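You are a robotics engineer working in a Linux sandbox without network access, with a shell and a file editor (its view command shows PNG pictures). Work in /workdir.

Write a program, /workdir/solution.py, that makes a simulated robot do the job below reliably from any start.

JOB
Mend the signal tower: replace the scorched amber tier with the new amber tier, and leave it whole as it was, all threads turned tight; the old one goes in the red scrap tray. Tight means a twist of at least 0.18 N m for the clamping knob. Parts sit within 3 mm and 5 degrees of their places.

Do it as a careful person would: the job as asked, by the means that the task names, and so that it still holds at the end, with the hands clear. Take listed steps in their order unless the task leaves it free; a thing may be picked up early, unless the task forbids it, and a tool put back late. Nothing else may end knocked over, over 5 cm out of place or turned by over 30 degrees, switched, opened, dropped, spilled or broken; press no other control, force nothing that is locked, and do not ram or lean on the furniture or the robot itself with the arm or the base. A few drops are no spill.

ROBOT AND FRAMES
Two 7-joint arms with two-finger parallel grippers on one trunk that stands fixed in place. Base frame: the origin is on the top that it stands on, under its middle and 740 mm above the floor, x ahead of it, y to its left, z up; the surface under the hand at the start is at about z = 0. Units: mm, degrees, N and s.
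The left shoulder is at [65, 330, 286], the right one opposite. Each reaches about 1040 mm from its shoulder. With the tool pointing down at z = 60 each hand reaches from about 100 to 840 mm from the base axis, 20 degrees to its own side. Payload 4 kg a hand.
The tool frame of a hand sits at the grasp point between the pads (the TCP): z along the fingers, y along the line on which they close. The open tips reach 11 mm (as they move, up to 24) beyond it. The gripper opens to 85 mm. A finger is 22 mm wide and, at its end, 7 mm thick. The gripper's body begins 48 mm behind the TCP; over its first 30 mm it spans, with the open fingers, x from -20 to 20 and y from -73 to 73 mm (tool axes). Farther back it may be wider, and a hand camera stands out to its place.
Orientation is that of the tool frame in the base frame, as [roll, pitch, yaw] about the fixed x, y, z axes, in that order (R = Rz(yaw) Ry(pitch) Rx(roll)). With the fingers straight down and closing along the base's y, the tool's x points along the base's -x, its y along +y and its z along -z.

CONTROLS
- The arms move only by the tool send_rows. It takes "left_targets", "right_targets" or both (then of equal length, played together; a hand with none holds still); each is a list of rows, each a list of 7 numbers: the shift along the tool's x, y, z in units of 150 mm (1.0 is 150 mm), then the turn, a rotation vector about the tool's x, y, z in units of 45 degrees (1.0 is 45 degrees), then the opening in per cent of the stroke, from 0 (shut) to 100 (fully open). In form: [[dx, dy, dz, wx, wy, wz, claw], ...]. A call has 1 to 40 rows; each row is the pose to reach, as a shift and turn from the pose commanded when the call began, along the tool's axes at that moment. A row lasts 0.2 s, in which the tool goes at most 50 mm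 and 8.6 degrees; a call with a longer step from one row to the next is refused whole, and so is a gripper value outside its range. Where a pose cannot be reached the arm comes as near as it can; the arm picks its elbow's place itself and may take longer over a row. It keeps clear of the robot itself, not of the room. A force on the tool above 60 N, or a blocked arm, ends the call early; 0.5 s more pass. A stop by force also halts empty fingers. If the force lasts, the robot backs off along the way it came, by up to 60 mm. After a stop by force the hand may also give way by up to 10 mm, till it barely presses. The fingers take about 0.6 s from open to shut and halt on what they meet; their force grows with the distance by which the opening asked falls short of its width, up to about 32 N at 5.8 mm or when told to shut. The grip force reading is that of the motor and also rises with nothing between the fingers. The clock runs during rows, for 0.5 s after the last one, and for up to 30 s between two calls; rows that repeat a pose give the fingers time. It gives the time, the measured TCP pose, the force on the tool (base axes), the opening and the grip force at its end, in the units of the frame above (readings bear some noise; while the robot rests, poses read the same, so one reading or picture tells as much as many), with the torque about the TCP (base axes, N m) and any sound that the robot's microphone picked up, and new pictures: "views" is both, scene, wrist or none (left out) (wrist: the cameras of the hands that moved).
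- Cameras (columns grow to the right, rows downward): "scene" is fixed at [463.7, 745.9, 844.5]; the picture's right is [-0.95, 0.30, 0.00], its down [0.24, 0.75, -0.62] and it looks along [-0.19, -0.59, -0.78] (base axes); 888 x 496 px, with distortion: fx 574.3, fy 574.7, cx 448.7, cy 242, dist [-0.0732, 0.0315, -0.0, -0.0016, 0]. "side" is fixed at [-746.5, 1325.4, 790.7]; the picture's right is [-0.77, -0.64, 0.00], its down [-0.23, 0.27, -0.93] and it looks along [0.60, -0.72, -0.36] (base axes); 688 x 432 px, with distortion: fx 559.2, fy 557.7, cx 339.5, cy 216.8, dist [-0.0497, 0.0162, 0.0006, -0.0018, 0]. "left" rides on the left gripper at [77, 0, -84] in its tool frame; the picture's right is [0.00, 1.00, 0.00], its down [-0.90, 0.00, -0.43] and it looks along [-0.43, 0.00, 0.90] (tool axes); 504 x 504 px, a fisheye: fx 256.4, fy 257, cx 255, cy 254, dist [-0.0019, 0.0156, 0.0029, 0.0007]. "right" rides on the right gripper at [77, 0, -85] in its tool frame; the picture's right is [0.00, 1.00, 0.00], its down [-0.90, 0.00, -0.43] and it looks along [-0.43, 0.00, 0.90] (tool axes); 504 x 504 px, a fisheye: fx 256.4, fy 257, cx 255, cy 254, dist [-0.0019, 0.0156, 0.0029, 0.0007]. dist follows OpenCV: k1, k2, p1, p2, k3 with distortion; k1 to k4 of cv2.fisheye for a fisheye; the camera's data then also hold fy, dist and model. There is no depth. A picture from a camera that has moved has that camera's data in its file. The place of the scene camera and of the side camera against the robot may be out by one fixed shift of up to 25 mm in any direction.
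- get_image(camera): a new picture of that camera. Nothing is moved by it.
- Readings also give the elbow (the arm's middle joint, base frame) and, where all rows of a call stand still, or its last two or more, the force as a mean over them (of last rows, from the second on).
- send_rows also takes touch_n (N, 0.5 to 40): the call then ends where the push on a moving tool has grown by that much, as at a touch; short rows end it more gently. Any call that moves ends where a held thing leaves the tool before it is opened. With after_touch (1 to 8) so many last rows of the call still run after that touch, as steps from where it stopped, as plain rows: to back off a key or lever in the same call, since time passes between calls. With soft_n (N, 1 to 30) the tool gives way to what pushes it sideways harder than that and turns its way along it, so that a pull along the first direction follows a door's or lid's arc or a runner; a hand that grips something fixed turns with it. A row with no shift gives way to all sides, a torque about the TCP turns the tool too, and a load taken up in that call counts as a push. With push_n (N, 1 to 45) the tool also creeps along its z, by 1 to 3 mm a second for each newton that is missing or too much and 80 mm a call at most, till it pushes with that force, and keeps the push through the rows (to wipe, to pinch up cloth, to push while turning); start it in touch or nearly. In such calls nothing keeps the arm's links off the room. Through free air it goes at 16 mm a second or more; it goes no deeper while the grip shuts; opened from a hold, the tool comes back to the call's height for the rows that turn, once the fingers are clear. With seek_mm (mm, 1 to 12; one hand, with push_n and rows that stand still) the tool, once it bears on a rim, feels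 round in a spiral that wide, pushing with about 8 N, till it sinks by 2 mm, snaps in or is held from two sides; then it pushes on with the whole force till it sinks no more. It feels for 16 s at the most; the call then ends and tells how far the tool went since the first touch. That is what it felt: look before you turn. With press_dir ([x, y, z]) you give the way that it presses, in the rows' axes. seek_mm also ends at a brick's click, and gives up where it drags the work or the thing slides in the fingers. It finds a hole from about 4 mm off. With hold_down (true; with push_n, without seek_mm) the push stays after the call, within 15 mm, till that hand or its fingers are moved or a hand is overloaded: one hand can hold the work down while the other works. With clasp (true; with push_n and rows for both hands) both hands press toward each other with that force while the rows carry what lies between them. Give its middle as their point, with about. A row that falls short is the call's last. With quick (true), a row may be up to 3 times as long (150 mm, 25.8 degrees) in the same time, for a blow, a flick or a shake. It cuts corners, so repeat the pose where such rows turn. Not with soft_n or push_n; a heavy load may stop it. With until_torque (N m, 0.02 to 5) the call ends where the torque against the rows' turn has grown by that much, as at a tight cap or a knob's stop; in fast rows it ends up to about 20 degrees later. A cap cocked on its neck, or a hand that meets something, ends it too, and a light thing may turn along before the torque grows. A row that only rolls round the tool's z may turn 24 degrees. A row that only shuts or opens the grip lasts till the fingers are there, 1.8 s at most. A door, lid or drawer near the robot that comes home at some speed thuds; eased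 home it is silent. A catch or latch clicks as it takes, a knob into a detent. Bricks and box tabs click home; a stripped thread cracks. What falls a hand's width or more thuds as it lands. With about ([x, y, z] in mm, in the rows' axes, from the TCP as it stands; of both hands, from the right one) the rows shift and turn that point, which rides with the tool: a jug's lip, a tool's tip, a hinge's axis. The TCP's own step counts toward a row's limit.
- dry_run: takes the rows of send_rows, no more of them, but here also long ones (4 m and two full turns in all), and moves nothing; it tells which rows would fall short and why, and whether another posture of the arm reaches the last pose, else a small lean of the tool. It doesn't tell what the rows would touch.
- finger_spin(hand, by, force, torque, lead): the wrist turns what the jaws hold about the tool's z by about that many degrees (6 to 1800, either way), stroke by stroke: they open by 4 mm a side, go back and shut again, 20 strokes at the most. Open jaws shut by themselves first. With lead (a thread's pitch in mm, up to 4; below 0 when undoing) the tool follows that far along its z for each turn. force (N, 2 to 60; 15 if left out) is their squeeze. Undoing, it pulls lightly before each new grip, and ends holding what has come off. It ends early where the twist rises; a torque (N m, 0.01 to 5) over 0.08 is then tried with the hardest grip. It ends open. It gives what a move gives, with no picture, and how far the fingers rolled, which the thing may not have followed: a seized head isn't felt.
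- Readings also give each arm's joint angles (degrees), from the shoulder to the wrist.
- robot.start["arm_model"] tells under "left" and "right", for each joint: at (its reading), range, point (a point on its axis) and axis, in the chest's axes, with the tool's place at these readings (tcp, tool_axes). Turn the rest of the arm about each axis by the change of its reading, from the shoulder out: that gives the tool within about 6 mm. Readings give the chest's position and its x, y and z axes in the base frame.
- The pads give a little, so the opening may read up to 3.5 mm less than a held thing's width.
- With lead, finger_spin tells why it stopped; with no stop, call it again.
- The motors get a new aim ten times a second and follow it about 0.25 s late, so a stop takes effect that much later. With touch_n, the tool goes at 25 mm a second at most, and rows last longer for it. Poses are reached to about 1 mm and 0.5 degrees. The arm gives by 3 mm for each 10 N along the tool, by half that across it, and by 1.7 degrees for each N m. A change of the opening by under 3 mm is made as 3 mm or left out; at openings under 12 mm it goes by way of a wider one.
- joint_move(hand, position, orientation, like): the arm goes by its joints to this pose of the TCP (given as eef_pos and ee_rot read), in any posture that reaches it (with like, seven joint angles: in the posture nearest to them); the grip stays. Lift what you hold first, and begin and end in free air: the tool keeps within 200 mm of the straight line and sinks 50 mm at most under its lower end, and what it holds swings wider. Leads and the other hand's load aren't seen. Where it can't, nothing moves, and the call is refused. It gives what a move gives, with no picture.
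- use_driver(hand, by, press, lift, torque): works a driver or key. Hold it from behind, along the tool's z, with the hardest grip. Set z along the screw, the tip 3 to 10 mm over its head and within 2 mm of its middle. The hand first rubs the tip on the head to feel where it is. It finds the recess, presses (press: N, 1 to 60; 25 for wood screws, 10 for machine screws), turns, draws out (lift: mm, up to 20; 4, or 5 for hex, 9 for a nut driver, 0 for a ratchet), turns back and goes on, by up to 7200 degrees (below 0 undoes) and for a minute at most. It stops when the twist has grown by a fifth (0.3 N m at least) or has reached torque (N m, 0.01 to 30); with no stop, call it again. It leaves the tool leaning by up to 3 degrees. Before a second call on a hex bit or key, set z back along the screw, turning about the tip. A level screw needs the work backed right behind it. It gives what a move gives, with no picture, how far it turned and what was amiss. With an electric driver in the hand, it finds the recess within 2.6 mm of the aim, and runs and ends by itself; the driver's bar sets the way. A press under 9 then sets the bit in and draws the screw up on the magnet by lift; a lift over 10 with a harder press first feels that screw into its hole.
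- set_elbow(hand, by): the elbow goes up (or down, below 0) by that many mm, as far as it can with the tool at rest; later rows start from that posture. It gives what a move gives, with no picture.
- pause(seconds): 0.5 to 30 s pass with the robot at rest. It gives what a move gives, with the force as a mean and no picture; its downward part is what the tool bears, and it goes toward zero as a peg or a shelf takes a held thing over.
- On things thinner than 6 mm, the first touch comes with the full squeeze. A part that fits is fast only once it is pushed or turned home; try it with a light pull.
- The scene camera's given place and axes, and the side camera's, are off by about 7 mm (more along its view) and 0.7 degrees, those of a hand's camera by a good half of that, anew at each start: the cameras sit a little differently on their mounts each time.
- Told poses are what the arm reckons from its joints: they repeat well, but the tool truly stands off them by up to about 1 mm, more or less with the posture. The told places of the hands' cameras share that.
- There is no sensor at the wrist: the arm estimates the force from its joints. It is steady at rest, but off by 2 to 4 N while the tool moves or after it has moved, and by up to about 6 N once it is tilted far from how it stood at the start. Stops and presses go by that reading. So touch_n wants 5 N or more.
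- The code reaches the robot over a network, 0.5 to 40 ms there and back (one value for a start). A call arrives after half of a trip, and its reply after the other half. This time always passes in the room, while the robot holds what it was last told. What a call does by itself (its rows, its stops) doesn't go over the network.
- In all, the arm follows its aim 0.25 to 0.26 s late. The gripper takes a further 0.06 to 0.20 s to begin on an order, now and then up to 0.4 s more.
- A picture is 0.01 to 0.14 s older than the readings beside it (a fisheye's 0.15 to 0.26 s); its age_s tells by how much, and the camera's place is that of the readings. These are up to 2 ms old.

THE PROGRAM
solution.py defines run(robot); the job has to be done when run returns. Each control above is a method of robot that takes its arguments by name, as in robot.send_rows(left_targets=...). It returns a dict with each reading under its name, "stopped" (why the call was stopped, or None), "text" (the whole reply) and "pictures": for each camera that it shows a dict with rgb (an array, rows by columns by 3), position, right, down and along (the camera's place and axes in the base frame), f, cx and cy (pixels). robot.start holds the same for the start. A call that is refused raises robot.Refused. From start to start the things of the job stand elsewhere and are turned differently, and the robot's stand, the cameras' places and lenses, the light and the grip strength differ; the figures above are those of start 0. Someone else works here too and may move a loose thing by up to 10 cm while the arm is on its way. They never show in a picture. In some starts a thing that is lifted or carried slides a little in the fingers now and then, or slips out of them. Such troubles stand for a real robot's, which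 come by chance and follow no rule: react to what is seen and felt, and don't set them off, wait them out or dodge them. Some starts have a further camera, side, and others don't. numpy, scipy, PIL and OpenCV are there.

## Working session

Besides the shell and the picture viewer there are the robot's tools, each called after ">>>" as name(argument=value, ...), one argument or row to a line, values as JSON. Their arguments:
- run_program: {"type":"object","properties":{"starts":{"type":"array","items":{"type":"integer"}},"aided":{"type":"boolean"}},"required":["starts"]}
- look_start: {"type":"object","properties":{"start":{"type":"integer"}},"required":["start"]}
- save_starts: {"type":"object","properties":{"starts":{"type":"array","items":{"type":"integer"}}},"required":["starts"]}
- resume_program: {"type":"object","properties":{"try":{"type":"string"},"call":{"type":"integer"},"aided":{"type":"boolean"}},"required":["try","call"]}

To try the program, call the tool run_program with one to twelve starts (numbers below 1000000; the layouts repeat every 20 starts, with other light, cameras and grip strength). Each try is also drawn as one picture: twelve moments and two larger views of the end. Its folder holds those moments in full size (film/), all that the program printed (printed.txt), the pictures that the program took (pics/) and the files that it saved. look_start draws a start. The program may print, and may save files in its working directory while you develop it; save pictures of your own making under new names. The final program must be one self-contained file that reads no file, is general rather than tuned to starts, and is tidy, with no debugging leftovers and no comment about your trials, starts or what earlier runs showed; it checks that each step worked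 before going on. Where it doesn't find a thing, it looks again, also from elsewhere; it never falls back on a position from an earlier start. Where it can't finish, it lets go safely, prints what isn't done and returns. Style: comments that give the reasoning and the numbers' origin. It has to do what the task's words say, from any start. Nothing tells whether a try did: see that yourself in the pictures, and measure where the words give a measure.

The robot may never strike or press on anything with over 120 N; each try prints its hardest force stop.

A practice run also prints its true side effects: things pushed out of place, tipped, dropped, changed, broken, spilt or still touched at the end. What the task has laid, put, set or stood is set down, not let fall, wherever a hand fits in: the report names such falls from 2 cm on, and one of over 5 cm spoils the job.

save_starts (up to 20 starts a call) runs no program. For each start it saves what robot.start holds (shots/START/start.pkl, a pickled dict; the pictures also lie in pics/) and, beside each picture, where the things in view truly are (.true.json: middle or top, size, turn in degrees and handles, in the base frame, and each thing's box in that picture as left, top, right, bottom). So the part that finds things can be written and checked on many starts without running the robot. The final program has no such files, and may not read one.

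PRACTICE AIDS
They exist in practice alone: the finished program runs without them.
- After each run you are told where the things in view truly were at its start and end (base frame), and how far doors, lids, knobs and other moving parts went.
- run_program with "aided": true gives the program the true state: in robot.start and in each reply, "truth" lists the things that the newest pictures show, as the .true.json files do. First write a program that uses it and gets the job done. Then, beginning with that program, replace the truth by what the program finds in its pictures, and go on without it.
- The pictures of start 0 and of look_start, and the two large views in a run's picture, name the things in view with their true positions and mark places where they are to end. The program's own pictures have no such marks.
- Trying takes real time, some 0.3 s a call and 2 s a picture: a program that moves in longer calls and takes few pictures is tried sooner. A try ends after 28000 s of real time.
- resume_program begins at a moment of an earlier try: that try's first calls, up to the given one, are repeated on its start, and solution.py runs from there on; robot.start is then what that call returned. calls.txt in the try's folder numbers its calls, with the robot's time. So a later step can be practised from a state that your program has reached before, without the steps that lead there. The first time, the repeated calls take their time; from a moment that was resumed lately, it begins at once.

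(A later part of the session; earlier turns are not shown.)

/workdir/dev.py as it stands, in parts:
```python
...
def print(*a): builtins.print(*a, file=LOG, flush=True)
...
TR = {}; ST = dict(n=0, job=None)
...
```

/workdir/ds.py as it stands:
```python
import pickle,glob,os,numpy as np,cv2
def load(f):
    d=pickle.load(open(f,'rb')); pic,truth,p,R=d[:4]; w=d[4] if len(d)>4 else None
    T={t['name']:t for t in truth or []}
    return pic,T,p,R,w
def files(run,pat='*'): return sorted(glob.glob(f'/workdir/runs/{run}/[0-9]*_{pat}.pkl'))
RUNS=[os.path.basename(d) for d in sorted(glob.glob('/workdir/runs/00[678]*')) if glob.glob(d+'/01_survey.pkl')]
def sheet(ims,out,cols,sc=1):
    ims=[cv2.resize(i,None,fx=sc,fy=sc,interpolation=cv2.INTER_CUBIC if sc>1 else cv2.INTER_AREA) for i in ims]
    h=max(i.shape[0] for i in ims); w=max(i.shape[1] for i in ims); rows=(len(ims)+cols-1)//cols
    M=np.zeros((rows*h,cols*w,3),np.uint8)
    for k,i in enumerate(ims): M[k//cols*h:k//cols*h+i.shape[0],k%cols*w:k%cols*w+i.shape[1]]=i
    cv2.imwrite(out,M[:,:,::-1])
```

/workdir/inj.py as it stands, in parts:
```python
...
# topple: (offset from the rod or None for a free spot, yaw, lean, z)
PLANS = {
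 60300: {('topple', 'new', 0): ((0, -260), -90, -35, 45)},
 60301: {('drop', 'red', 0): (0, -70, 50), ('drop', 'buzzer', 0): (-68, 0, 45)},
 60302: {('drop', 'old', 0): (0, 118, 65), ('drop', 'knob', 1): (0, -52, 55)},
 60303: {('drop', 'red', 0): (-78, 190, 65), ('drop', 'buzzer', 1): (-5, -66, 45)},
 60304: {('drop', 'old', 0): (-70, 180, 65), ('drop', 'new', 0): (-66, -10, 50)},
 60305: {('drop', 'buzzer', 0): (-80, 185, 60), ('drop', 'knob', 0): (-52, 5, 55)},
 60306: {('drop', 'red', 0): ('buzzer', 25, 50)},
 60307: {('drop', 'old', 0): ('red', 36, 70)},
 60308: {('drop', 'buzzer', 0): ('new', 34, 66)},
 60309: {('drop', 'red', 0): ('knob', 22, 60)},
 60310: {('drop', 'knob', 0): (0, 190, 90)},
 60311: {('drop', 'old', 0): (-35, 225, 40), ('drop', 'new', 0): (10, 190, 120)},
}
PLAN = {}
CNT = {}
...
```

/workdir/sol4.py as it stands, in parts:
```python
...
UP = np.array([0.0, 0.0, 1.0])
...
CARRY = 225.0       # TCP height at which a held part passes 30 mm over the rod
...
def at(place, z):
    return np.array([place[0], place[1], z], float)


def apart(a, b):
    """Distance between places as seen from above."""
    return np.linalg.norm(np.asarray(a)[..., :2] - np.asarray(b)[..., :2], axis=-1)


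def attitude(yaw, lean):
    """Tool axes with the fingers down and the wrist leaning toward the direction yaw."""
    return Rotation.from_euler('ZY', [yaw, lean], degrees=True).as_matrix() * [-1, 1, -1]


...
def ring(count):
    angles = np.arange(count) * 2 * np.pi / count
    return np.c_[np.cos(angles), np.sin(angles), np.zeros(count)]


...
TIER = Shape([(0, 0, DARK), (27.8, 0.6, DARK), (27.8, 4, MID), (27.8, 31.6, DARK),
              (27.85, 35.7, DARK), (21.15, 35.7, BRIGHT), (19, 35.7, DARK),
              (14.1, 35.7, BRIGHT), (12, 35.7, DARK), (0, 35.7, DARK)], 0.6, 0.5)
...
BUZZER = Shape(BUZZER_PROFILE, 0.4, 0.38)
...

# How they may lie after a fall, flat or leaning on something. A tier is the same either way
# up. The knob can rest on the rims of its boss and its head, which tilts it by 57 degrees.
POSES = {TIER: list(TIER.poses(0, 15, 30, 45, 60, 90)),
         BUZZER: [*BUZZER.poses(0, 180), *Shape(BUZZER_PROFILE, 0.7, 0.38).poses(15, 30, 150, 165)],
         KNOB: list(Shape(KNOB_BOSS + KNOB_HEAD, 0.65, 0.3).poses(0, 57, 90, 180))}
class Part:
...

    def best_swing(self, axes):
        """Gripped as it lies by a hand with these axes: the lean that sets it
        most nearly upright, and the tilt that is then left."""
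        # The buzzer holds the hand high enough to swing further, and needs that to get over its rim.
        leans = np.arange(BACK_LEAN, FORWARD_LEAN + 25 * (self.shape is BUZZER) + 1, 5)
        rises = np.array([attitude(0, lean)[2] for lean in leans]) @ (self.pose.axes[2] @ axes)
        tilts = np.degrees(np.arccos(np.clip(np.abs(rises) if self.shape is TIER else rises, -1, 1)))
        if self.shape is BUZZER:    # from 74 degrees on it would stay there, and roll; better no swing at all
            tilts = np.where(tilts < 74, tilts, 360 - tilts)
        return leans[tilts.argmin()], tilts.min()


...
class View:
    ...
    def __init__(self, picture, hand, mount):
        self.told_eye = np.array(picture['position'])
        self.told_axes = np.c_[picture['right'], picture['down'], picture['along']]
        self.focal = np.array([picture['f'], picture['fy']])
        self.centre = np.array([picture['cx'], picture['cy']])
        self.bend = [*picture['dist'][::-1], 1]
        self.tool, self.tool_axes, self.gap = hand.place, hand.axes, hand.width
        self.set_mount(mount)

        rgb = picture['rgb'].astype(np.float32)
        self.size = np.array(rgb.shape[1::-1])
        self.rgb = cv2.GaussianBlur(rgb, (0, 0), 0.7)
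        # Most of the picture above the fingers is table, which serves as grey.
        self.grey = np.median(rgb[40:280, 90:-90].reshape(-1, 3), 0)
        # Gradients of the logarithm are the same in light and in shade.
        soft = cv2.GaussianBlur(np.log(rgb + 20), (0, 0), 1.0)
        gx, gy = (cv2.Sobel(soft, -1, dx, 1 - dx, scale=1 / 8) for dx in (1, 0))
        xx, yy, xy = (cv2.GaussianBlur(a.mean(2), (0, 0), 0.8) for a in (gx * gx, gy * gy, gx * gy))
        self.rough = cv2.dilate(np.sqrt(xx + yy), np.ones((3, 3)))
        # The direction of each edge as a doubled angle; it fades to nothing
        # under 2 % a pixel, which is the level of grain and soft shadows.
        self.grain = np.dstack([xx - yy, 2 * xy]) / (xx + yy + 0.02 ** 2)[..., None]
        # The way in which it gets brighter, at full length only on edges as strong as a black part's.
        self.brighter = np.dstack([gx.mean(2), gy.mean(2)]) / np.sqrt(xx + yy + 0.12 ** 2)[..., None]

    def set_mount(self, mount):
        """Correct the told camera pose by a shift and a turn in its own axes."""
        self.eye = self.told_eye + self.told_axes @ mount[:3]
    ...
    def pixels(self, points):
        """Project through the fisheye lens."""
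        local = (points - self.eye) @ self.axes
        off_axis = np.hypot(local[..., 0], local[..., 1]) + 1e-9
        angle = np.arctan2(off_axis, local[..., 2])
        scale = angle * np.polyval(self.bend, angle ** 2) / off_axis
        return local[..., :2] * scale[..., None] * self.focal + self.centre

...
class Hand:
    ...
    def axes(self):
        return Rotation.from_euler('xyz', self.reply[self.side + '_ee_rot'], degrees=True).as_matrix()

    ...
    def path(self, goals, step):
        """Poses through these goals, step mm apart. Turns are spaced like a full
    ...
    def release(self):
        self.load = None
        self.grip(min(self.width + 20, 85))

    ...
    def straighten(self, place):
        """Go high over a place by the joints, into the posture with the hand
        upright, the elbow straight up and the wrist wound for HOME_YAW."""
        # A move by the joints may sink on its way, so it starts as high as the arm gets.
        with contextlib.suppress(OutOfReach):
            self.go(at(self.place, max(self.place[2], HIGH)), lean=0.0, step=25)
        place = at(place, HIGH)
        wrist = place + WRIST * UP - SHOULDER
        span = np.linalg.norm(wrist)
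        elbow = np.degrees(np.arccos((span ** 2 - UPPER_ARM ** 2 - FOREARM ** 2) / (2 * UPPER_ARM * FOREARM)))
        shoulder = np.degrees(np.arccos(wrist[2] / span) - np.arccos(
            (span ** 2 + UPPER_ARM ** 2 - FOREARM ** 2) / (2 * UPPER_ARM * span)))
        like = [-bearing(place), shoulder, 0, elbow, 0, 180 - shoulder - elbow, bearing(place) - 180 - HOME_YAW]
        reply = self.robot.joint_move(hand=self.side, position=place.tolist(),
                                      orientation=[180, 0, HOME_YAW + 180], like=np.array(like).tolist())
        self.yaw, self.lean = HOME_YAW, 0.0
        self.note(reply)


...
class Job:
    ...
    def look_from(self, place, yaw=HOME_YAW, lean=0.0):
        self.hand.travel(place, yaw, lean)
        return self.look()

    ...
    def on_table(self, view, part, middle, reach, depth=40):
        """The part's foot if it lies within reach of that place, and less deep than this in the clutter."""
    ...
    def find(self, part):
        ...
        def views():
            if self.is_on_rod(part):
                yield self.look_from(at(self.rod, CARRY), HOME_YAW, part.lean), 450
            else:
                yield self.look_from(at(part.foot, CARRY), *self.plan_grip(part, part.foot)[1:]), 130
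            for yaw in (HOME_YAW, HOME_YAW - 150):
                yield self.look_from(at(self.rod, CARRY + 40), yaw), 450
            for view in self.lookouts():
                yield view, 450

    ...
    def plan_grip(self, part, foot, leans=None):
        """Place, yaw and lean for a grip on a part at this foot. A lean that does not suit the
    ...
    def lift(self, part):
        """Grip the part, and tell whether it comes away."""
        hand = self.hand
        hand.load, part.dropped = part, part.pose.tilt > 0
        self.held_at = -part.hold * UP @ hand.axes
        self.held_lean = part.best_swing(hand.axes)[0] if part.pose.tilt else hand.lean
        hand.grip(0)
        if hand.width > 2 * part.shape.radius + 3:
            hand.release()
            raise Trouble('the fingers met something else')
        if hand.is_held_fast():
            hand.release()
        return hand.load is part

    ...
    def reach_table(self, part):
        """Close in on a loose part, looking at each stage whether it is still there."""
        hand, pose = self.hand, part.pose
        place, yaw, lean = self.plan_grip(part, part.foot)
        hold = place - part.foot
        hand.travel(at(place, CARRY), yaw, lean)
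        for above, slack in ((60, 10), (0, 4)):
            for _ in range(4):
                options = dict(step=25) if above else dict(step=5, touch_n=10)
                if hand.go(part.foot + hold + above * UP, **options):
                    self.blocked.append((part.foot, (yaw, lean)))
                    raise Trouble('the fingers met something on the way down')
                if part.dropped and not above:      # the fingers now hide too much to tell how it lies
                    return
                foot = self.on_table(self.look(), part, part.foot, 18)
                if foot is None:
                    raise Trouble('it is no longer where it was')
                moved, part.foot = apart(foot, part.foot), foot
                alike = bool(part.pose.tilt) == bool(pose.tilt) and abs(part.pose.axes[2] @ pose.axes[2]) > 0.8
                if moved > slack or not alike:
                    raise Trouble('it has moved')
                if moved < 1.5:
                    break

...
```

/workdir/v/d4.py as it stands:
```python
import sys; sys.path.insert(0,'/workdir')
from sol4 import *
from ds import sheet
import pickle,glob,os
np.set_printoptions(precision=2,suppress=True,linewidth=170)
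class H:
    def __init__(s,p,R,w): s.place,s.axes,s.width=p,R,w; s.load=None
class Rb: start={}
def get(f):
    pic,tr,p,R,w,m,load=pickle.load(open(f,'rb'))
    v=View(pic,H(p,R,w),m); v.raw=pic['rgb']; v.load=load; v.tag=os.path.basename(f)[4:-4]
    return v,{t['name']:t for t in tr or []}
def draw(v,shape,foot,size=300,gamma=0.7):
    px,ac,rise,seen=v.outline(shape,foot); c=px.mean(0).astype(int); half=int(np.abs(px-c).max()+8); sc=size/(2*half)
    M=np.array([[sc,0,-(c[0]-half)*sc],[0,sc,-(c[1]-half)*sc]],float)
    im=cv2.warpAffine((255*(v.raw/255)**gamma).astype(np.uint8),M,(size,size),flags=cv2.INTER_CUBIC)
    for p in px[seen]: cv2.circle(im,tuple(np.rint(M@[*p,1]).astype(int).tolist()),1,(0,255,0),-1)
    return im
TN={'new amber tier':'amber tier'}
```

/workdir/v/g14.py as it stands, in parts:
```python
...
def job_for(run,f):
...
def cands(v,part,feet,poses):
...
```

View /workdir/v/o.png

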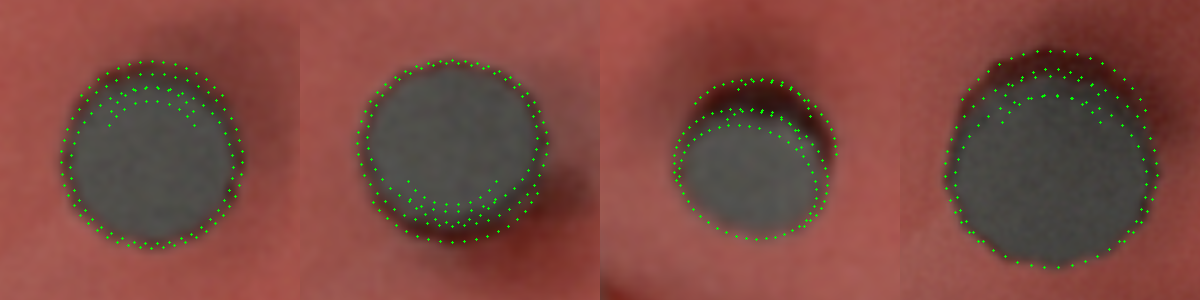

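```bash
cd /workdir/v && time python3 g13.py 12 2>&1 | tail -30 > before.txt; cd /workdir && python3 - <<'E'
s=open('sol4.py').read()
def rep(a,b):
    global s
    assert s.count(a)==1,(s.count(a),a)
    s=s.replace(a,b)
rep("""        # The way in which it gets brighter, at full length only on edges as strong as a black part's.
        self.brighter = np.dstack([gx.mean(2), gy.mean(2)]) / np.sqrt(xx + yy + 0.12 ** 2)[..., None]
""","""        # The way in which it gets brighter, at full length only on edges as strong
        # as a black part's. It is taken in red, in which the tray is bright too.
        rise = np.dstack([gx[..., 0], gy[..., 0]])
        self.brighter = rise / np.sqrt(cv2.GaussianBlur((rise ** 2).sum(2), (0, 0), 0.8) + 0.12 ** 2)[..., None]
""")
open('sol4.py','w').write(s)
E
cd v; python3 g13.py 12 2>&1 | tail -30 > after.txt; tail -1 before.txt; tail -1 after.txt; diff before.txt after.txt | cut -c1-170 | head -60
```

```text
{('clampi', 0): (11, 12), ('buzzer', 0): (12, 12), ('tier', 0): (12, 12), ('clampi', 180): (12, 12), ('clampi', 90): (10, 12), ('tier', 180): (12, 12), ('buzzer', 180): (6, 6), ('buzzer', 90): (0, 1), ('tier', 90): (12, 12), ('tier', 134): (5, 5), ('clampi', 57): (2, 2)} cpu 4.653061224489796
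{('clampi', 0): (11, 12), ('buzzer', 0): (12, 12), ('tier', 0): (12, 12), ('clampi', 180): (12, 12), ('clampi', 90): (10, 12), ('tier', 180): (12, 12), ('buzzer', 180): (6, 6), ('buzzer', 90): (0, 1), ('tier', 90): (12, 12), ('tier', 134): (5, 5), ('clampi', 57): (2, 2)} cpu 4.758163265306122
1,6c1,6
< ('clampi', 0, 27, None, 1.6, '039_start60203/052_reach_table.pkl')
< ('clampi', 90, 30, None, 1.3, '037_start60003/071_reach_table.pkl')
< ('clampi', 90, 225, (57, 4.3), 1.0, '039_start60203/055_views.pkl')
< ('buzzer', 90, 225, None, 2.1, '037_start60009/047_views.pkl')
< ('new am', 134, 85, (45, 0.8), 8.4, '039_start60200/033_reach_table.pkl')
< ('new am', 134, 225, (45, 0.9), 8.3, '039_start60200/034_views.pkl')
---
> ('clampi', 0, 27, None, 1.9, '039_start60203/052_reach_table.pkl')
> ('clampi', 90, 30, None, 1.4, '037_start60003/071_reach_table.pkl')
> ('clampi', 90, 225, (57, 4.3), 1.1, '039_start60203/055_views.pkl')
> ('buzzer', 90, 225, None, 2.0, '037_start60009/047_views.pkl')
> ('new am', 134, 85, (45, 0.8), 7.8, '039_start60200/033_reach_table.pkl')
> ('new am', 134, 225, (45, 0.9), 8.4, '039_start60200/034_views.pkl')
8,12c8,12
< ('new am', 134, 85, (45, 0.5), 8.4, '039_start60200/035_reach_table.pkl')
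< ('new am', 134, 225, (45, 0.4), 5.8, '039_start60200/032_views.pkl')
< ('clampi', 57, 91, (57, 3.0), 1.4, '039_start60207/015_reach_table.pkl')
< ('clampi', 57, 226, (57, 3.6), 1.3, '039_start60207/014_views.pkl')
< {('clampi', 0): (11, 12), ('buzzer', 0): (12, 12), ('tier', 0): (12, 12), ('clampi', 180): (12, 12), ('clampi', 90): (10, 12), ('tier', 180): (12, 12), ('buzzer', 180):
---
> ('new am', 134, 85, (45, 0.5), 8.7, '039_start60200/035_reach_table.pkl')
> ('new am', 134, 225, (45, 0.4), 6.0, '039_start60200/032_views.pkl')
> ('clampi', 57, 91, (57, 3.0), 1.5, '039_start60207/015_reach_table.pkl')
> ('clampi', 57, 226, (57, 3.6), 1.2, '039_start60207/014_views.pkl')
> {('clampi', 0): (11, 12), ('buzzer', 0): (12, 12), ('tier', 0): (12, 12), ('clampi', 180): (12, 12), ('clampi', 90): (10, 12), ('tier', 180): (12, 12), ('buzzer', 180):
real	3m58.725s
user	7m41.197s
sys	0m1.605s
```

```bash
cd /workdir && for s in 60305 60308 60304 60311; do echo == $s; grep -v "^   \(cal\|hand\|spin\|go\)" runs/040_start$s/log.txt | awk '/INJECT drop (buzzer|new)/{f=1} f' | head -26 | cut -c1-190; done
```

```text
== 60305
INJECT drop buzzer [285.2 364.6  60. ]
   LOST buzzer from [285.  364.3 120.4] at [284.9, 364.8, 120.1] 0.0 [-0.6, -0.3, -1.3] pper_width: 85.1 right_grip_force: 0.1 right_joint angles: [-2.4, 2.0, 35.0, 78.5, -1.2, 99.5, 147.3] 
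buzzer: it is not between the fingers
   plan buzzer [285.1 364.4   0. ] [array([285.1, 364.4,  22.5]), -90, 0.0]
   dropped? [477s #23] buzzer 130 None err None TILT 90 true [260. 365.  20.] 0 0 0.0
   dropped? [484s #24] buzzer 450 [62.9 38.2  0. ] err [-197.1 -326.8  -20. ] TILT 90 30 210 0.0
[484s #24] found buzzer [62.9 38.2  0. ] err [-197.1 -326.8  -20. ] TILT 90 (30, 210)
   plan buzzer [62.9 38.2  0. ] [array([62.9, 38.2, 28.6]), np.float64(-149.87191826255244), 0.0]
   dropped? [494s #25] buzzer 18 None err None TILT 90 true [260. 365.  20.] 30 210 0.0
buzzer: it is no longer where it was
   plan buzzer [62.9 38.2  0. ] [array([62.9, 38.2, 28.6]), np.float64(-149.87191826255244), 0.0]
   dropped? [500s #26] buzzer 130 None err None TILT 90 true [260. 365.  20.] 30 210 0.0
   dropped? [507s #27] buzzer 450 [47.9 33.6  0. ] err [-212.1 -331.4  -20. ] TILT 90 15 205 0.0
[507s #27] found buzzer [47.9 33.6  0. ] err [-212.1 -331.4  -20. ] TILT 90 (15, 205)
   plan buzzer [47.9 33.6  0. ] [array([53. , 36.1, 25.5]), np.float64(-154.58606331721435), -35.0]
   dropped? [521s #28] buzzer 18 None err None TILT 90 true [260. 365.  20.] 15 205 0.0
buzzer: it is no longer where it was
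   plan buzzer [47.9 33.6  0. ] [array([53. , 36.1, 25.5]), np.float64(-154.58606331721435), -35.0]
   dropped? [528s #29] buzzer 130 None err None TILT 90 true [260. 365.  20.] 15 205 0.0
   dropped? [538s #30] buzzer 450 [28.4 26.5  0. ] err [-231.6 -338.5  -20. ] TILT 90 165 51 0.0
[538s #30] found buzzer [28.4 26.5  0. ] err [-231.6 -338.5  -20. ] TILT 90 (165, 51)
buzzer: no grip is in reach
buzzer: no grip is in reach
buzzer: no grip is in reach
buzzer: no grip is in reach
buzzer: no grip is in reach
== 60308
INJECT drop buzzer [409.8  99.7  66.3]
   LOST buzzer from [409.5  99.5 126.7] at [409.5, 99.6, 126.4] 0.0 [0.0, -0.6, 2.0] ipper_width: 85.2 right_grip_force: 0.0 right_joint angles: [-4.3, 1.9, 33.1, 78.9, -1.1, 99.4, 147.0] ri
buzzer: it is not between the fingers
   plan buzzer [409.7 100.1   0. ] [array([409.7, 100.1,  22.5]), -50, 0.0]
   dropped? [322s #15] buzzer 130 [291.9 134.5   0. ] err [-134.1   46.5  -20. ] TILT 90 30 122 -36.0
[322s #15] found buzzer [291.9 134.5   0. ] err [-134.1   46.5  -20. ] TILT 90 (30, 122)
   plan buzzer [291.9 134.5   0. ] [array([291.9, 134.5,  28.6]), np.float64(-148.4663357247481), 0.0]
   dropped? [333s #16] buzzer 18 None err None TILT 90 true [426.  88.  20.] 30 122 -36.0
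buzzer: it is no longer where it was
   plan buzzer [291.9 134.5   0. ] [array([291.9, 134.5,  28.6]), np.float64(-148.4663357247481), 0.0]
   dropped? [339s #17] buzzer 130 None err None TILT 90 true [426.  88.  20.] 30 122 -36.0
   dropped? [347s #18] buzzer 450 [-59.8 405.3   0. ] err [-485.8  317.3  -20. ] TILT 90 30 330 -36.0
[347s #18] found buzzer [-59.8 405.3   0. ] err [-485.8  317.3  -20. ] TILT 90 (30, 330)
buzzer: no grip is in reach
buzzer: no grip is in reach
buzzer: no grip is in reach
buzzer: no grip is in reach
buzzer: no grip is in reach
buzzer: no grip is in reach
buzzer: no grip is in reach
buzzer: no grip is in reach
buzzer: no grip is in reach
Stopped: the buzzer did not get to its place. Not done: take the buzzer off; take the red tier off; put the scorched tier into the tray; put the new amber tier on; put the red tier back; put
cpu 31.541708189
== 60304
INJECT drop new amber tier [299.4 169.9  50.5]
   LOST new amber tier from [298.7 171.2 110.3] at [298.6, 171.0, 110.1] 0.0 [-1.7, -0.7, -1.3] ripper_width: 85.2 right_grip_force: 0.0 right_joint angles: [-7.8, 2.0, 29.0, 78.2, -0.8, 99.
new amber tier: it is not between the fingers
   plan new am [299.1 170.1   0. ] [array([299.1, 170.1,  25. ]), -130, 42]
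   dropped? [679s #44] new am 130 [284.5 158.8   0. ] err [-2.5 -0.2 -4. ] TILT 9 0 0 260.0
[679s #44] found new amber tier [284.5 158.8   0. ] err [-2.5 -0.2 -4. ] TILT 9 (0, 0)
   plan new am [284.5 158.8   0. ] [array([284.5, 158.8,  25. ]), -150, 42]
   dropped? [700s #45] new am 18 [288.5 157.8   0. ] err [ 1.5 -1.2 -4. ] TILT 9 15 156 260.0
new amber tier: it has moved
   plan new am [288.5 157.8   0. ] [array([288.5, 157.8,  33. ]), np.float64(-204.32972003414355), 0.0]
   dropped? [710s #46] new am 130 [284.1 159.8   0. ] err [-2.9  0.8 -4. ] TILT 9 0 0 260.0
[710s #46] found new amber tier [284.1 159.8   0. ] err [-2.9  0.8 -4. ] TILT 9 (0, 0)
   plan new am [284.1 159.8   0. ] [array([284.1, 159.8,  25. ]), -150, 42]
   dropped? [731s #47] new am 18 [288.5 161.    0. ] err [ 1.5  2.  -4. ] TILT 9 15 204 260.0
new amber tier: it has moved
   plan new am [288.5 161.    0. ] [array([288.5, 161. ,  33. ]), np.float64(-336.19833914419496), 0.0]
   dropped? [746s #48] new am 130 [288.3 161.1   0. ] err [ 1.3  2.1 -4. ] TILT 9 15 208 260.0
[746s #48] found new amber tier [288.3 161.1   0. ] err [ 1.3  2.1 -4. ] TILT 9 (15, 208)
   plan new am [288.3 161.1   0. ] [array([283.2, 158.4,  33. ]), np.float64(-331.77594671484405), -35.0]
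   dropped? [768s #49] new am 18 [286.7 161.7   0. ] err [-0.3  2.7 -4. ] TILT 9 0 0 260.0
new amber tier: it has moved
   plan new am [286.7 161.7   0. ] [array([286.7, 161.7,  25. ]), -350, 0.0]
   dropped? [778s #50] new am 130 [288.6 157.5   0. ] err [ 1.6 -1.5 -4. ] TILT 9 15 154 260.0
[778s #50] found new amber tier [288.6 157.5   0. ] err [ 1.6 -1.5 -4. ] TILT 9 (15, 154)
   plan new am [288.6 157.5   0. ] [array([288.6, 157.5,  33. ]), np.float64(-205.5149989868325), 0.0]
   dropped? [803s #51] new am 18 [283.4 160.5   0. ] err [-3.6  1.5 -4. ] TILT 9 0 0 260.0
== 60311
INJECT drop new amber tier [374.7 369.2 119.5]
   LOST new amber tier from [374.7 368.7 180.2] at [374.8, 368.9, 179.9] 0.0 [0.2, -1.7, -1.0] ripper_width: 85.2 right_grip_force: 0.0 right_joint angles: [-2.2, 2.4, 35.8, 78.4, -1.6, 99.9
new amber tier: it is not between the fingers
   plan new am [375.  369.2   0. ] [array([375. , 369.2,  25. ]), -10, 0.0]
   dropped? [504s #34] new am 130 [401.5 369.5   4. ] err [ 19.5   0.5 -37. ] TILT 4 30 180 164.0
[504s #34] found new amber tier [401.5 369.5   4. ] err [ 19.5   0.5 -37. ] TILT 4 (30, 180)
   plan new am [401.5 369.5   4. ] [array([401.5, 369.5,  41.9]), np.float64(-179.84448573079715), 0.0]
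   dropped? [531s #35] new am 18 None err None TILT 4 true [382. 369.  41.] 30 180 164.0
new amber tier: it is no longer where it was
   plan new am [401.5 369.5   4. ] [array([401.5, 369.5,  41.9]), np.float64(-179.84448573079715), 0.0]
   dropped? [540s #36] new am 130 None err None TILT 4 true [382. 369.  41.] 30 180 164.0
   dropped? [563s #37] new am 450 [388.4 387.1   0. ] err [  6.4  18.1 -41. ] TILT 4 15 257 164.0
[563s #37] found new amber tier [388.4 387.1   0. ] err [  6.4  18.1 -41. ] TILT 4 (15, 257)
   plan new am [388.4 387.1   0. ] [array([388.4, 387.1,  33. ]), np.float64(-102.85924179587994), 0.0]
   dropped? [599s #38] new am 18 None err None TILT 4 true [382. 369.  41.] 15 257 164.0
new amber tier: it is no longer where it was
   plan new am [388.4 387.1   0. ] [array([388.4, 387.1,  33. ]), np.float64(-102.85924179587994), 0.0]
   dropped? [610s #39] new am 130 [382.7 348.9   4. ] err [  0.7 -20.1 -37. ] TILT 4 30 90 164.0
[610s #39] found new amber tier [382.7 348.9   4. ] err [  0.7 -20.1 -37. ] TILT 4 (30, 90)
   plan new am [382.7 348.9   4. ] [array([382.7, 348.9,  41.9]), np.float64(-89.77018000640007), 0.0]
   dropped? [633s #40] new am 18 None err None TILT 4 true [382. 369.  41.] 30 90 164.0
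new amber tier: it is no longer where it was
   plan new am [382.7 348.9   4. ] [array([382.7, 348.9,  41.9]), np.float64(-89.77018000640007), 0.0]
   dropped? [639s #41] new am 130 [390.8 361.4   4. ] err [  8.8  -7.6 -37. ] TILT 4 15 155 164.0
[639s #41] found new amber tier [390.8 361.4   4. ] err [  8.8  -7.6 -37. ] TILT 4 (15, 155)
   plan new am [390.8 361.4   4. ] [array([390.8, 361.4,  37. ]), np.float64(-24.61760614406856), 0.0]
```

```bash
cd /workdir && cat v/g14.py; python3 - <<'E'
import glob,pickle
for f in sorted(glob.glob('/workdir/runs/0[34]*/*.pkl')):
    if not any(k in f for k in ('60009','60305','60308')): continue
    d=pickle.load(open(f,'rb'))
    for t in d[1] or []:
        if t['name']=='buzzer' and abs(t['tilt']-90)<5: print(f[14:],t['centre'],d[2].round(),t.get('box'))
E
```

```text
from d4 import *
import sol4,time,random,re
from multiprocessing import Pool
cv2.setNumThreads(1)
PB=list(BUZZER.poses(0,15,30,150,165,180))+list(Shape(BUZZER_PROFILE,.4,.3,(5.5,7,8.5)).poses(90))
def job_for(run,f):
    J=Job(Rb); L=open(run+'/log.txt').read()
    m=re.search(r'survey tray \[\s*([\d.]+)\s+([\d.]+)',L); J.tray=Tray(np.array([float(m[1]),float(m[2]),0]),0)
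    J.rod=at((365,round((J.tray.middle[1]-190)/50+0.4)*50-20),0)
    im=cv2.imread(run+'/map.png',0)[::2,::2][::-1,::-1]
    J.bare=(im==255)|(apart(CELLS,J.rod)<80)|(J.tray.outside(CELLS)<10)
    TR={}
    for g in sorted(glob.glob(run+'/*.pkl')):
        for t in pickle.load(open(g,'rb'))[1] or []: TR[t['name']]=t
        if g==f: break
    for p in J.parts:
        t=TR.get(TN.get(p.name,p.name))
        if t: p.foot=at(t['centre'],max(0,t['centre'][2]-p.shape.height/2)); J.bare|=apart(CELLS,p.foot)<40
    return J,TR
def cands(v,part,feet,poses):
    out=[]
    busy = cv2.blur((v.rough > 0.04).astype(np.float32), (41, 41))
    feet = feet[v.sample(busy, feet + part.shape.middle)[0] > 0.02]
    if not len(feet): return out
    rough = np.max([v.likeness(pose, feet) for pose in poses if pose.tilt % 90 == 0], 0)
    for _, place in peaks(rough, feet, 6, 25):
        near = around(place, 15, 15, 0, 1.5)
        scores = np.array([v.likeness(pose, near) for pose in poses])
        for i in np.argsort(scores.max(1))[-6:]:
            foot, veer, support = v.fit(poses[i], near[scores[i].argmax()], LEVEL, UP)
            pose = poses[i].tipped(veer * UP)
            score = max(scores[i].max(), v.likeness(pose, foot[None])[0])
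            if score>0.35 and support>0.25 and v.has_colour(part,pose,foot): out.append((pose.tilt,score,support,*foot[:2],v.outline(pose,foot)[3].sum()))
    return out
def one(f):
    run=os.path.dirname(f); J,TR=job_for(run,f); v,tr=get(f); p=J.buzzer; t=TR['buzzer']
    got=[]
    v.match_dropped=lambda part,feet: got.extend(cands(v,part,feet,PB))
    p.dropped=True; p.foot=at(t['centre'],0) if t['centre'][2]<50 else p.foot
    J.on_table(v,p,v.tool,18 if 'reach' in f else 450,10)
    return f[14:],t['centre'],t['tilt'],v.tool,got
if __name__=='__main__':
    F=[]
    for run,lo,hi in (('040_start60305',14,24),('040_start60308',15,18),('037_start60009',47,52),('040_start60301',13,16),('040_start60303',42,48),('039_start60209',15,23)):
        F+=[f for f in sorted(glob.glob(f'/workdir/runs/{run}/*.pkl')) if lo<=int(os.path.basename(f)[:3])<=hi and ('views' in f or 'reach_table' in f)]
    print(len(F))
    with Pool(2) as Q: R=Q.map(one,F,1)
    pickle.dump(R,open('g14.pkl','wb'))
    for f,c,tilt,tool,got in R:
        T=[g for g in got if apart(g[3:5],c)<10]; N=[g for g in got if apart(g[3:5],c)>=20]
        fmt=lambda G: 'none' if not G else '%d s%.2f u%.2f (%.0f,%.0f) n%d'%max(G,key=lambda g:g[1]+.4*g[2])
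        print(f[9:24],'tilt',tilt,'z',c[2],'d%.0f h%.0f'%(apart(tool,c),tool[2]),'| T',fmt(T),'| F',fmt(N))
037_start60009/047_views.pkl [400.0, 55.0, 28.0] [400.  40. 225.] None
037_start60009/048_views.pkl [400.0, 55.0, 28.0] [366. 180. 265.] None
040_start60305/023_views.pkl [260.0, 365.0, 28.0] [286. 365. 225.] None
040_start60305/024_views.pkl [260.0, 365.0, 28.0] [364. 179. 265.] None
040_start60305/025_reach_table.pkl [260.0, 365.0, 28.0] [64. 38. 89.] None
040_start60305/026_views.pkl [260.0, 365.0, 28.0] [ 63.  38. 225.] None
040_start60305/027_views.pkl [260.0, 365.0, 28.0] [365. 181. 265.] None
040_start60305/028_reach_table.pkl [260.0, 365.0, 28.0] [53. 38. 85.] None
040_start60305/029_views.pkl [260.0, 365.0, 28.0] [ 49.  33. 225.] None
040_start60305/030_views.pkl [260.0, 365.0, 28.0] [364. 179. 266.] None
040_start60308/015_views.pkl [426.0, 88.0, 28.0] [410. 100. 225.] None
040_start60308/016_reach_table.pkl [426.0, 88.0, 28.0] [292. 134.  88.] None
040_start60308/017_views.pkl [426.0, 88.0, 28.0] [292. 134. 226.] None
040_start60308/018_views.pkl [426.0, 88.0, 28.0] [365. 280. 264.] None
```

```bash
cd /workdir/v && python3 - <<'E'
from d4 import *
R=pickle.load(open('g14.pkl','rb'))
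for f,c,tilt,tool,got in R:
    T=[g for g in got if apart(g[3:5],c)<10]; N=[g for g in got if apart(g[3:5],c)>=20]
    N90=[g for g in N if g[0]==90]; N0=[g for g in N if g[0]%180==0]
    fmt=lambda G: 'none' if not G else '%d s%.2f u%.2f (%.0f,%.0f) n%d'%max(G,key=lambda g:g[1]+.4*g[2])
    print(f[9:24],'tilt',tilt,'d%.0f h%.0f'%(apart(tool,c),tool[2]),'| T',fmt(T),'| F90',fmt(N90),'| F0',fmt(N0))
ims=[]
for f in ['037_start60009/047_views','037_start60009/048_views','040_start60305/023_views','040_start60305/024_views','040_start60308/015_views','040_start60308/017_views']:
    v,tr=get('/workdir/runs/'+f+'.pkl'); c=v.pixels(np.array(tr['buzzer']['centre'])).astype(int)
    M=np.array([[2,0,-(c[0]-55)*2],[0,2,-(c[1]-55)*2]],float)
    ims.append(cv2.warpAffine(v.raw,M,(220,220),flags=cv2.INTER_CUBIC))
cv2.imwrite('o.png',np.hstack(ims)[...,::-1])
E
```

```text
60305/014_views tilt 0 d230 h225 | T none | F90 90 s0.40 u0.28 (330,-272) n171 | F0 0 s0.45 u0.30 (213,-309) n52
60305/015_reach tilt 0 d238 h90 | T none | F90 none | F0 none
60305/016_views tilt 0 d229 h224 | T none | F90 90 s0.39 u0.34 (331,-266) n171 | F0 none
60305/017_reach tilt 0 d232 h87 | T none | F90 none | F0 none
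60305/020_views tilt 0 d142 h226 | T none | F90 90 s0.41 u0.43 (339,-255) n144 | F0 none
60305/021_views tilt 0 d1 h224 | T none | F90 90 s0.39 u0.28 (347,227) n171 | F0 none
60305/023_views tilt 90 d26 h225 | T 90 s0.63 u0.63 (261,364) n137 | F90 90 s0.40 u0.27 (283,340) n137 | F0 none
60305/024_views tilt 90 d213 h265 | T 90 s0.51 u0.70 (261,363) n168 | F90 90 s0.50 u0.46 (527,295) n160 | F0 none
60308/015_views tilt 90 d20 h225 | T 90 s0.35 u0.47 (427,90) n168 | F90 90 s0.40 u0.26 (319,329) n91 | F0 none
60308/016_reach tilt 90 d142 h88 | T none | F90 none | F0 none
60308/017_views tilt 90 d142 h226 | T 90 s0.40 u0.45 (427,89) n169 | F90 none | F0 none
60308/018_views tilt 90 d202 h264 | T none | F90 90 s0.38 u0.31 (346,326) n141 | F0 0 s0.40 u0.28 (103,328) n110
60009/047_views tilt 90 d15 h225 | T 90 s0.49 u0.57 (401,54) n168 | F90 90 s0.44 u0.39 (352,135) n136 | F0 none
60009/048_views tilt 90 d129 h265 | T 15 s0.59 u0.36 (401,63) n106 | F90 90 s0.50 u0.42 (513,340) n161 | F0 180 s0.41 u0.30 (-76,274) n47
60301/013_views tilt 0 d1 h225 | T none | F90 90 s0.39 u0.34 (345,278) n171 | F0 none
60301/015_views tilt 9 d5 h225 | T 15 s0.84 u0.59 (292,232) n116 | F90 90 s0.43 u0.39 (326,204) n136 | F0 none
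60301/016_reach tilt 9 d3 h83 | T 0 s0.73 u0.42 (290,229) n107 | F90 none | F0 none
60303/044_views tilt 0 d139 h225 | T 0 s0.84 u0.67 (483,210) n110 | F90 90 s0.38 u0.27 (348,327) n171 | F0 none
60303/045_views tilt 0 d3 h226 | T 0 s0.87 u0.71 (483,210) n117 | F90 90 s0.41 u0.28 (312,326) n141 | F0 none
60303/046_reach tilt 0 d0 h82 | T 0 s0.78 u0.74 (484,210) n106 | F90 none | F0 none
60303/047_reach tilt 0 d1 h22 | T 0 s0.62 u0.73 (484,210) n100 | F90 none | F0 none
60303/048_views tilt 9 d9 h225 | T 15 s0.86 u0.67 (362,206) n120 | F90 90 s0.46 u0.36 (378,239) n134 | F0 none
60209/015_views tilt 180 d105 h225 | T none | F90 90 s0.38 u0.50 (523,74) n93 | F0 none
60209/016_reach tilt 180 d231 h86 | T none | F90 none | F0 none
60209/017_views tilt 180 d240 h225 | T none | F90 90 s0.42 u0.40 (861,550) n144 | F0 none
60209/018_views tilt 180 d105 h265 | T 0 s0.42 u0.57 (368,77) n114 | F90 90 s0.38 u0.35 (346,227) n141 | F0 none
60209/019_reach tilt 180 d2 h82 | T 180 s0.82 u0.87 (367,77) n75 | F90 none | F0 none
60209/020_views tilt 180 d1 h225 | T 180 s0.82 u0.86 (368,77) n77 | F90 90 s0.42 u0.41 (409,157) n135 | F0 none
60209/021_reach tilt 180 d6 h86 | T 180 s0.73 u0.65 (367,77) n84 | F90 none | F0 none
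60209/022_views tilt 0 d3 h225 | T 0 s0.81 u0.66 (193,-49) n116 | F90 none | F0 none
60209/023_reach tilt 0 d2 h82 | T 0 s0.71 u0.70 (193,-50) n106 | F90 none | F0 none
```

View /workdir/v/o.png

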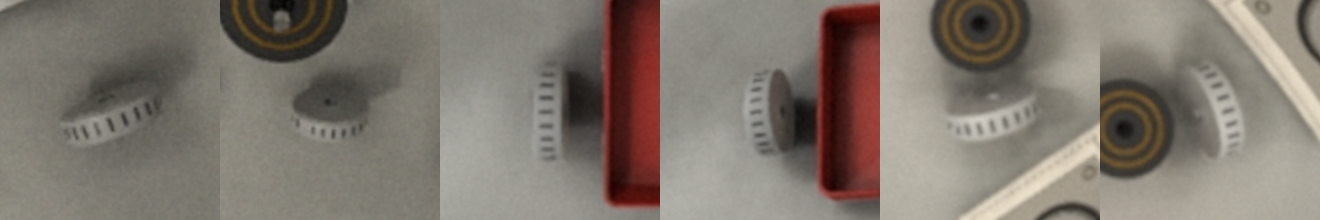

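```bash
cd /workdir/v && cat > g16.py <<'E'
from d4 import *
import sol4,time,random,re
from multiprocessing import Pool
cv2.setNumThreads(1)
def with_slots(heights,only=False):
    s=copy.copy(BUZZER)
    e=[(s.radius*o+h*UP,UP,[o,o],[0,0],0) for h in heights for o in ring(48)]
    add=list(map(np.array,zip(*e)))
    old=[s.points,s.tangents,s.normals,s.tones,s.circles]
    s.points,s.tangents,s.normals,s.tones,s.circles=[np.concatenate([a,b]) for a,b in zip(old,add)]
    return s
VAR={'s3':with_slots((5.5,7,8.5)),'s7':with_slots(np.linspace(4.5,9.5,7)),'s15':with_slots(np.linspace(4.5,9.5,15))}
PO={k:list(s.poses(90)) for k,s in VAR.items()}
exec(open('g14.py').read().split('def job_for')[1].split('def one')[0].join(['def job_for','']))
def one(f):
    run=os.path.dirname(f); J,TR=job_for(run,f); v,tr=get(f); p=J.buzzer; t=TR['buzzer']
    res={}
    for k,poses in PO.items():
        got=[]
        v.match_dropped=lambda part,feet: got.extend(cands(v,part,feet,poses))
        p.dropped=True; p.foot=at(t['centre'],0) if t['centre'][2]<50 else p.foot
        J.on_table(v,p,v.tool,300,10)
        res[k]=got
    return f[14:],t['centre'],t['tilt'],v.tool,res
if __name__=='__main__':
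    F=[]
    for run,lo,hi in (('040_start60305',20,30),('040_start60308',15,18),('037_start60009',47,52),('040_start60303',44,45),('039_start60209',15,20)):
        F+=[f for f in sorted(glob.glob(f'/workdir/runs/{run}/*.pkl')) if lo<=int(os.path.basename(f)[:3])<=hi and ('views' in f)]
    with Pool(2) as Q: R=Q.map(one,F,1)
    for f,c,tilt,tool,res in R:
        line=f[9:24]+' tilt %d d%.0f'%(tilt,apart(tool,c))
        for k,got in res.items():
            T=[g for g in got if apart(g[3:5],c)<10]; N=[g for g in got if apart(g[3:5],c)>=20]
            fmt=lambda G: '---------' if not G else '%.2f/%.2f'%max(G,key=lambda g:g[1]+.4*g[2])[1:3]
            line+=f' | {k} T {fmt(T)} F {fmt(N)}'
        print(line)
E
time python3 g16.py
```

```text
Still running in the background as job /tmp/bash_jobs.1000/2213abcea6cd (pid 10730).
```

```bash
cat /tmp/bash_jobs.1000/2213abcea6cd/stdout /tmp/bash_jobs.1000/2213abcea6cd/stderr; ps aux | grep g16 | head
```

```text
agent    11071  0.0  0.0   4320  2612 ?        S    19:58   0:00 grep g16
```

```bash
cat /tmp/bash_jobs.1000/2213abcea6cd/stdout /tmp/bash_jobs.1000/2213abcea6cd/stderr
```

```text
60305/020_views tilt 0 d142 | s3 T --------- F 0.47/0.34 | s7 T --------- F 0.51/0.40 | s15 T --------- F 0.60/0.44
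60305/021_views tilt 0 d1 | s3 T --------- F 0.40/0.27 | s7 T --------- F 0.36/0.34 | s15 T --------- F 0.53/0.38
60305/023_views tilt 90 d26 | s3 T 0.63/0.63 F 0.41/0.39 | s7 T 0.60/0.70 F 0.39/0.39 | s15 T 0.62/0.77 F 0.49/0.26
60305/024_views tilt 90 d213 | s3 T 0.51/0.70 F 0.50/0.46 | s7 T 0.44/0.72 F 0.43/0.46 | s15 T --------- F ---------
60305/026_views tilt 90 d382 | s3 T --------- F --------- | s7 T --------- F --------- | s15 T --------- F 0.42/0.29
60305/027_views tilt 90 d212 | s3 T 0.50/0.57 F 0.51/0.44 | s7 T 0.44/0.65 F 0.44/0.43 | s15 T --------- F ---------
60305/029_views tilt 90 d393 | s3 T --------- F --------- | s7 T --------- F --------- | s15 T --------- F ---------
60305/030_views tilt 90 d213 | s3 T 0.51/0.60 F 0.51/0.48 | s7 T 0.46/0.66 F 0.45/0.49 | s15 T --------- F ---------
60308/015_views tilt 90 d20 | s3 T 0.35/0.47 F 0.40/0.26 | s7 T --------- F 0.43/0.32 | s15 T --------- F 0.52/0.34
60308/017_views tilt 90 d142 | s3 T 0.40/0.45 F --------- | s7 T 0.40/0.49 F 0.37/0.49 | s15 T 0.43/0.53 F 0.44/0.38
60308/018_views tilt 90 d202 | s3 T --------- F 0.41/0.33 | s7 T --------- F 0.48/0.39 | s15 T --------- F 0.64/0.36
60009/047_views tilt 90 d15 | s3 T 0.49/0.57 F 0.44/0.39 | s7 T 0.47/0.62 F 0.51/0.38 | s15 T 0.50/0.68 F 0.60/0.47
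60009/048_views tilt 90 d129 | s3 T 0.53/0.50 F 0.50/0.42 | s7 T 0.49/0.55 F 0.39/0.39 | s15 T 0.49/0.60 F 0.50/0.25
60303/044_views tilt 0 d139 | s3 T --------- F 0.39/0.38 | s7 T --------- F 0.35/0.29 | s15 T --------- F ---------
60303/045_views tilt 0 d3 | s3 T --------- F 0.42/0.34 | s7 T --------- F --------- | s15 T --------- F ---------
60209/015_views tilt 180 d105 | s3 T --------- F 0.38/0.50 | s7 T --------- F 0.42/0.41 | s15 T 0.50/0.35 F 0.46/0.27
60209/017_views tilt 180 d240 | s3 T --------- F 0.42/0.44 | s7 T --------- F 0.38/0.44 | s15 T --------- F 0.50/0.52
60209/018_views tilt 180 d105 | s3 T --------- F 0.38/0.35 | s7 T --------- F --------- | s15 T --------- F 0.52/0.28
60209/020_views tilt 180 d1 | s3 T --------- F 0.42/0.41 | s7 T --------- F 0.38/0.25 | s15 T --------- F 0.39/0.35

real	20m58.422s
user	38m35.925s
sys	1m21.571s
```

```bash
cd /workdir && python3 - <<'E'
s=open('sol4.py').read()
def rep(a,b):
    global s
    assert s.count(a)==1,(s.count(a),a)
    s=s.replace(a,b)
rep("""            else:
                yield self.look_from(at(part.foot, CARRY), *self.plan_grip(part, part.foot)[1:]), 130
""","""            else:
                with contextlib.suppress(OutOfReach):
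                    yield self.look_from(at(part.foot, CARRY), *self.plan_grip(part, part.foot)[1:]), 130
""")
rep("""        if hand.width > 2 * part.shape.radius + 3:
            hand.release()
""","""        if hand.width > 2 * part.shape.radius + 2:      # the tray's wall adds 3 mm
            self.blocked.append((part.foot, (hand.yaw, hand.lean)))
            hand.release()
""")
rep("""                alike = bool(part.pose.tilt) == bool(pose.tilt) and abs(part.pose.axes[2] @ pose.axes[2]) > 0.8
                if moved > slack or not alike:
""","""                if moved > slack or part.tilt_against(pose.axes[2]) > 35:
""")
rep("""    def best_swing(self, axes):
""","""    def tilt_against(self, directions):
        \"\"\"The angle between its axis, as it lies, and each direction. A tier is the same either way up.\"\"\"
        cosines = directions @ self.pose.axes[2]
        return np.degrees(np.arccos(np.clip(np.abs(cosines) if self.shape is TIER else cosines, -1, 1)))

    def best_swing(self, axes):
""")
rep("""        rises = np.array([attitude(0, lean)[2] for lean in leans]) @ (self.pose.axes[2] @ axes)
        tilts = np.degrees(np.arccos(np.clip(np.abs(rises) if self.shape is TIER else rises, -1, 1)))
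""","""        tilts = self.tilt_against(np.array([axes @ attitude(0, lean)[2] for lean in leans]))
""")
rep("""# How they may lie after a fall, flat or leaning on something. A tier is the same either way
# up. The knob can rest on the rims of its boss and its head, which tilts it by 57 degrees.
""","""# How they may lie after a fall, flat or leaning on something. The knob can rest on the rims
# of its boss and its head, which tilts it by 57 degrees. Among so many poses one easily fits
# by chance, so those with few edges have to score higher.
""")
open('sol4.py','w').write(s)
E
python3 - <<'E'
import sys; sys.path.insert(0,'/workdir'); sys.path.insert(0,'/workdir/v')
import sol4, sol4_041pre as old, numpy as np
class Rb: start={}
a,b=sol4.Job(Rb),old.Job(Rb)
rng=np.random.default_rng(0); bad=0
for pa,pb in zip(a.parts,b.parts):
    for pose in sol4.POSES[pa.shape][::3]:
        pa.pose=pb.pose=pose
        ax=sol4.attitude(rng.uniform(-180,180),rng.choice([-35,0,50]))
        x,y=pa.best_swing(ax),pb.best_swing(ax)
        bad+=abs(x[1]-y[1])>1e-3
print('bad',bad)
E
grep -n "TRAY_WALL" sol4.py
```

```text
bad 0
31:TRAY_WALL, TRAY_RIM, TRAY_FLOOR = 6.0, 30.0, 4.0
848:        heights[np.abs(self.tray.outside(CELLS) + TRAY_WALL / 2) < TRAY_WALL] = TRAY_RIM
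```

```bash
cd /workdir && python3 - <<'E'
s=open('sol4.py').read()
a="      # the tray's wall adds 3 mm"
assert s.count(a)==1
s=s.replace(a,"      # more than the reading scatters")
open('sol4.py','w').write(s)
s=open('inj.py').read()
i=s.index('PLANS = {'); j=s.index('PLAN = {}')
s=s[:i]+"""PLANS = {
 60400: {('drop', 'knob', 0): 'mid', ('drop', 'new', 0): 'mid'},
 60401: {('drop', 'buzzer', 0): 'mid', ('drop', 'red', 1): 'mid'},
 60402: {('drop', 'old', 0): (0, 118, 65), ('drop', 'knob', 1): 'end'},
 60403: {('drop', 'red', 0): 'mid', ('drop', 'buzzer', 1): 'end'},
 60404: {('drop', 'old', 0): (-70, 180, 65), ('drop', 'new', 0): (-66, -10, 50)},
 60405: {('drop', 'buzzer', 0): 'end', ('drop', 'new', 0): 'end'},
 60406: {('drop', 'red', 0): 'end', ('drop', 'knob', 1): 'mid'},
 60407: {('drop', 'old', 0): 'lift', ('drop', 'buzzer', 1): 'mid'},
 60408: {('drop', 'knob', 0): 'end', ('drop', 'red', 1): 'end'},
 60409: {('drop', 'knob', 0): 'lift', ('drop', 'old', 0): 'mid'},
 60410: {('drop', 'knob', 0): (0, 190, 90), ('drop', 'buzzer', 0): 'lift'},
 60411: {('drop', 'new', 0): 'lift', ('drop', 'new', 1): 'mid', ('drop', 'red', 0): 'lift'},
}
"""+s[j:]
open('inj.py','w').write(s)
E
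cp sol4.py v/sol4_041.py; cat sol4.py dev.py inj.py > solution.py; python3 -c "import solution"; rm -f log.txt
```

```text
(no output)
```

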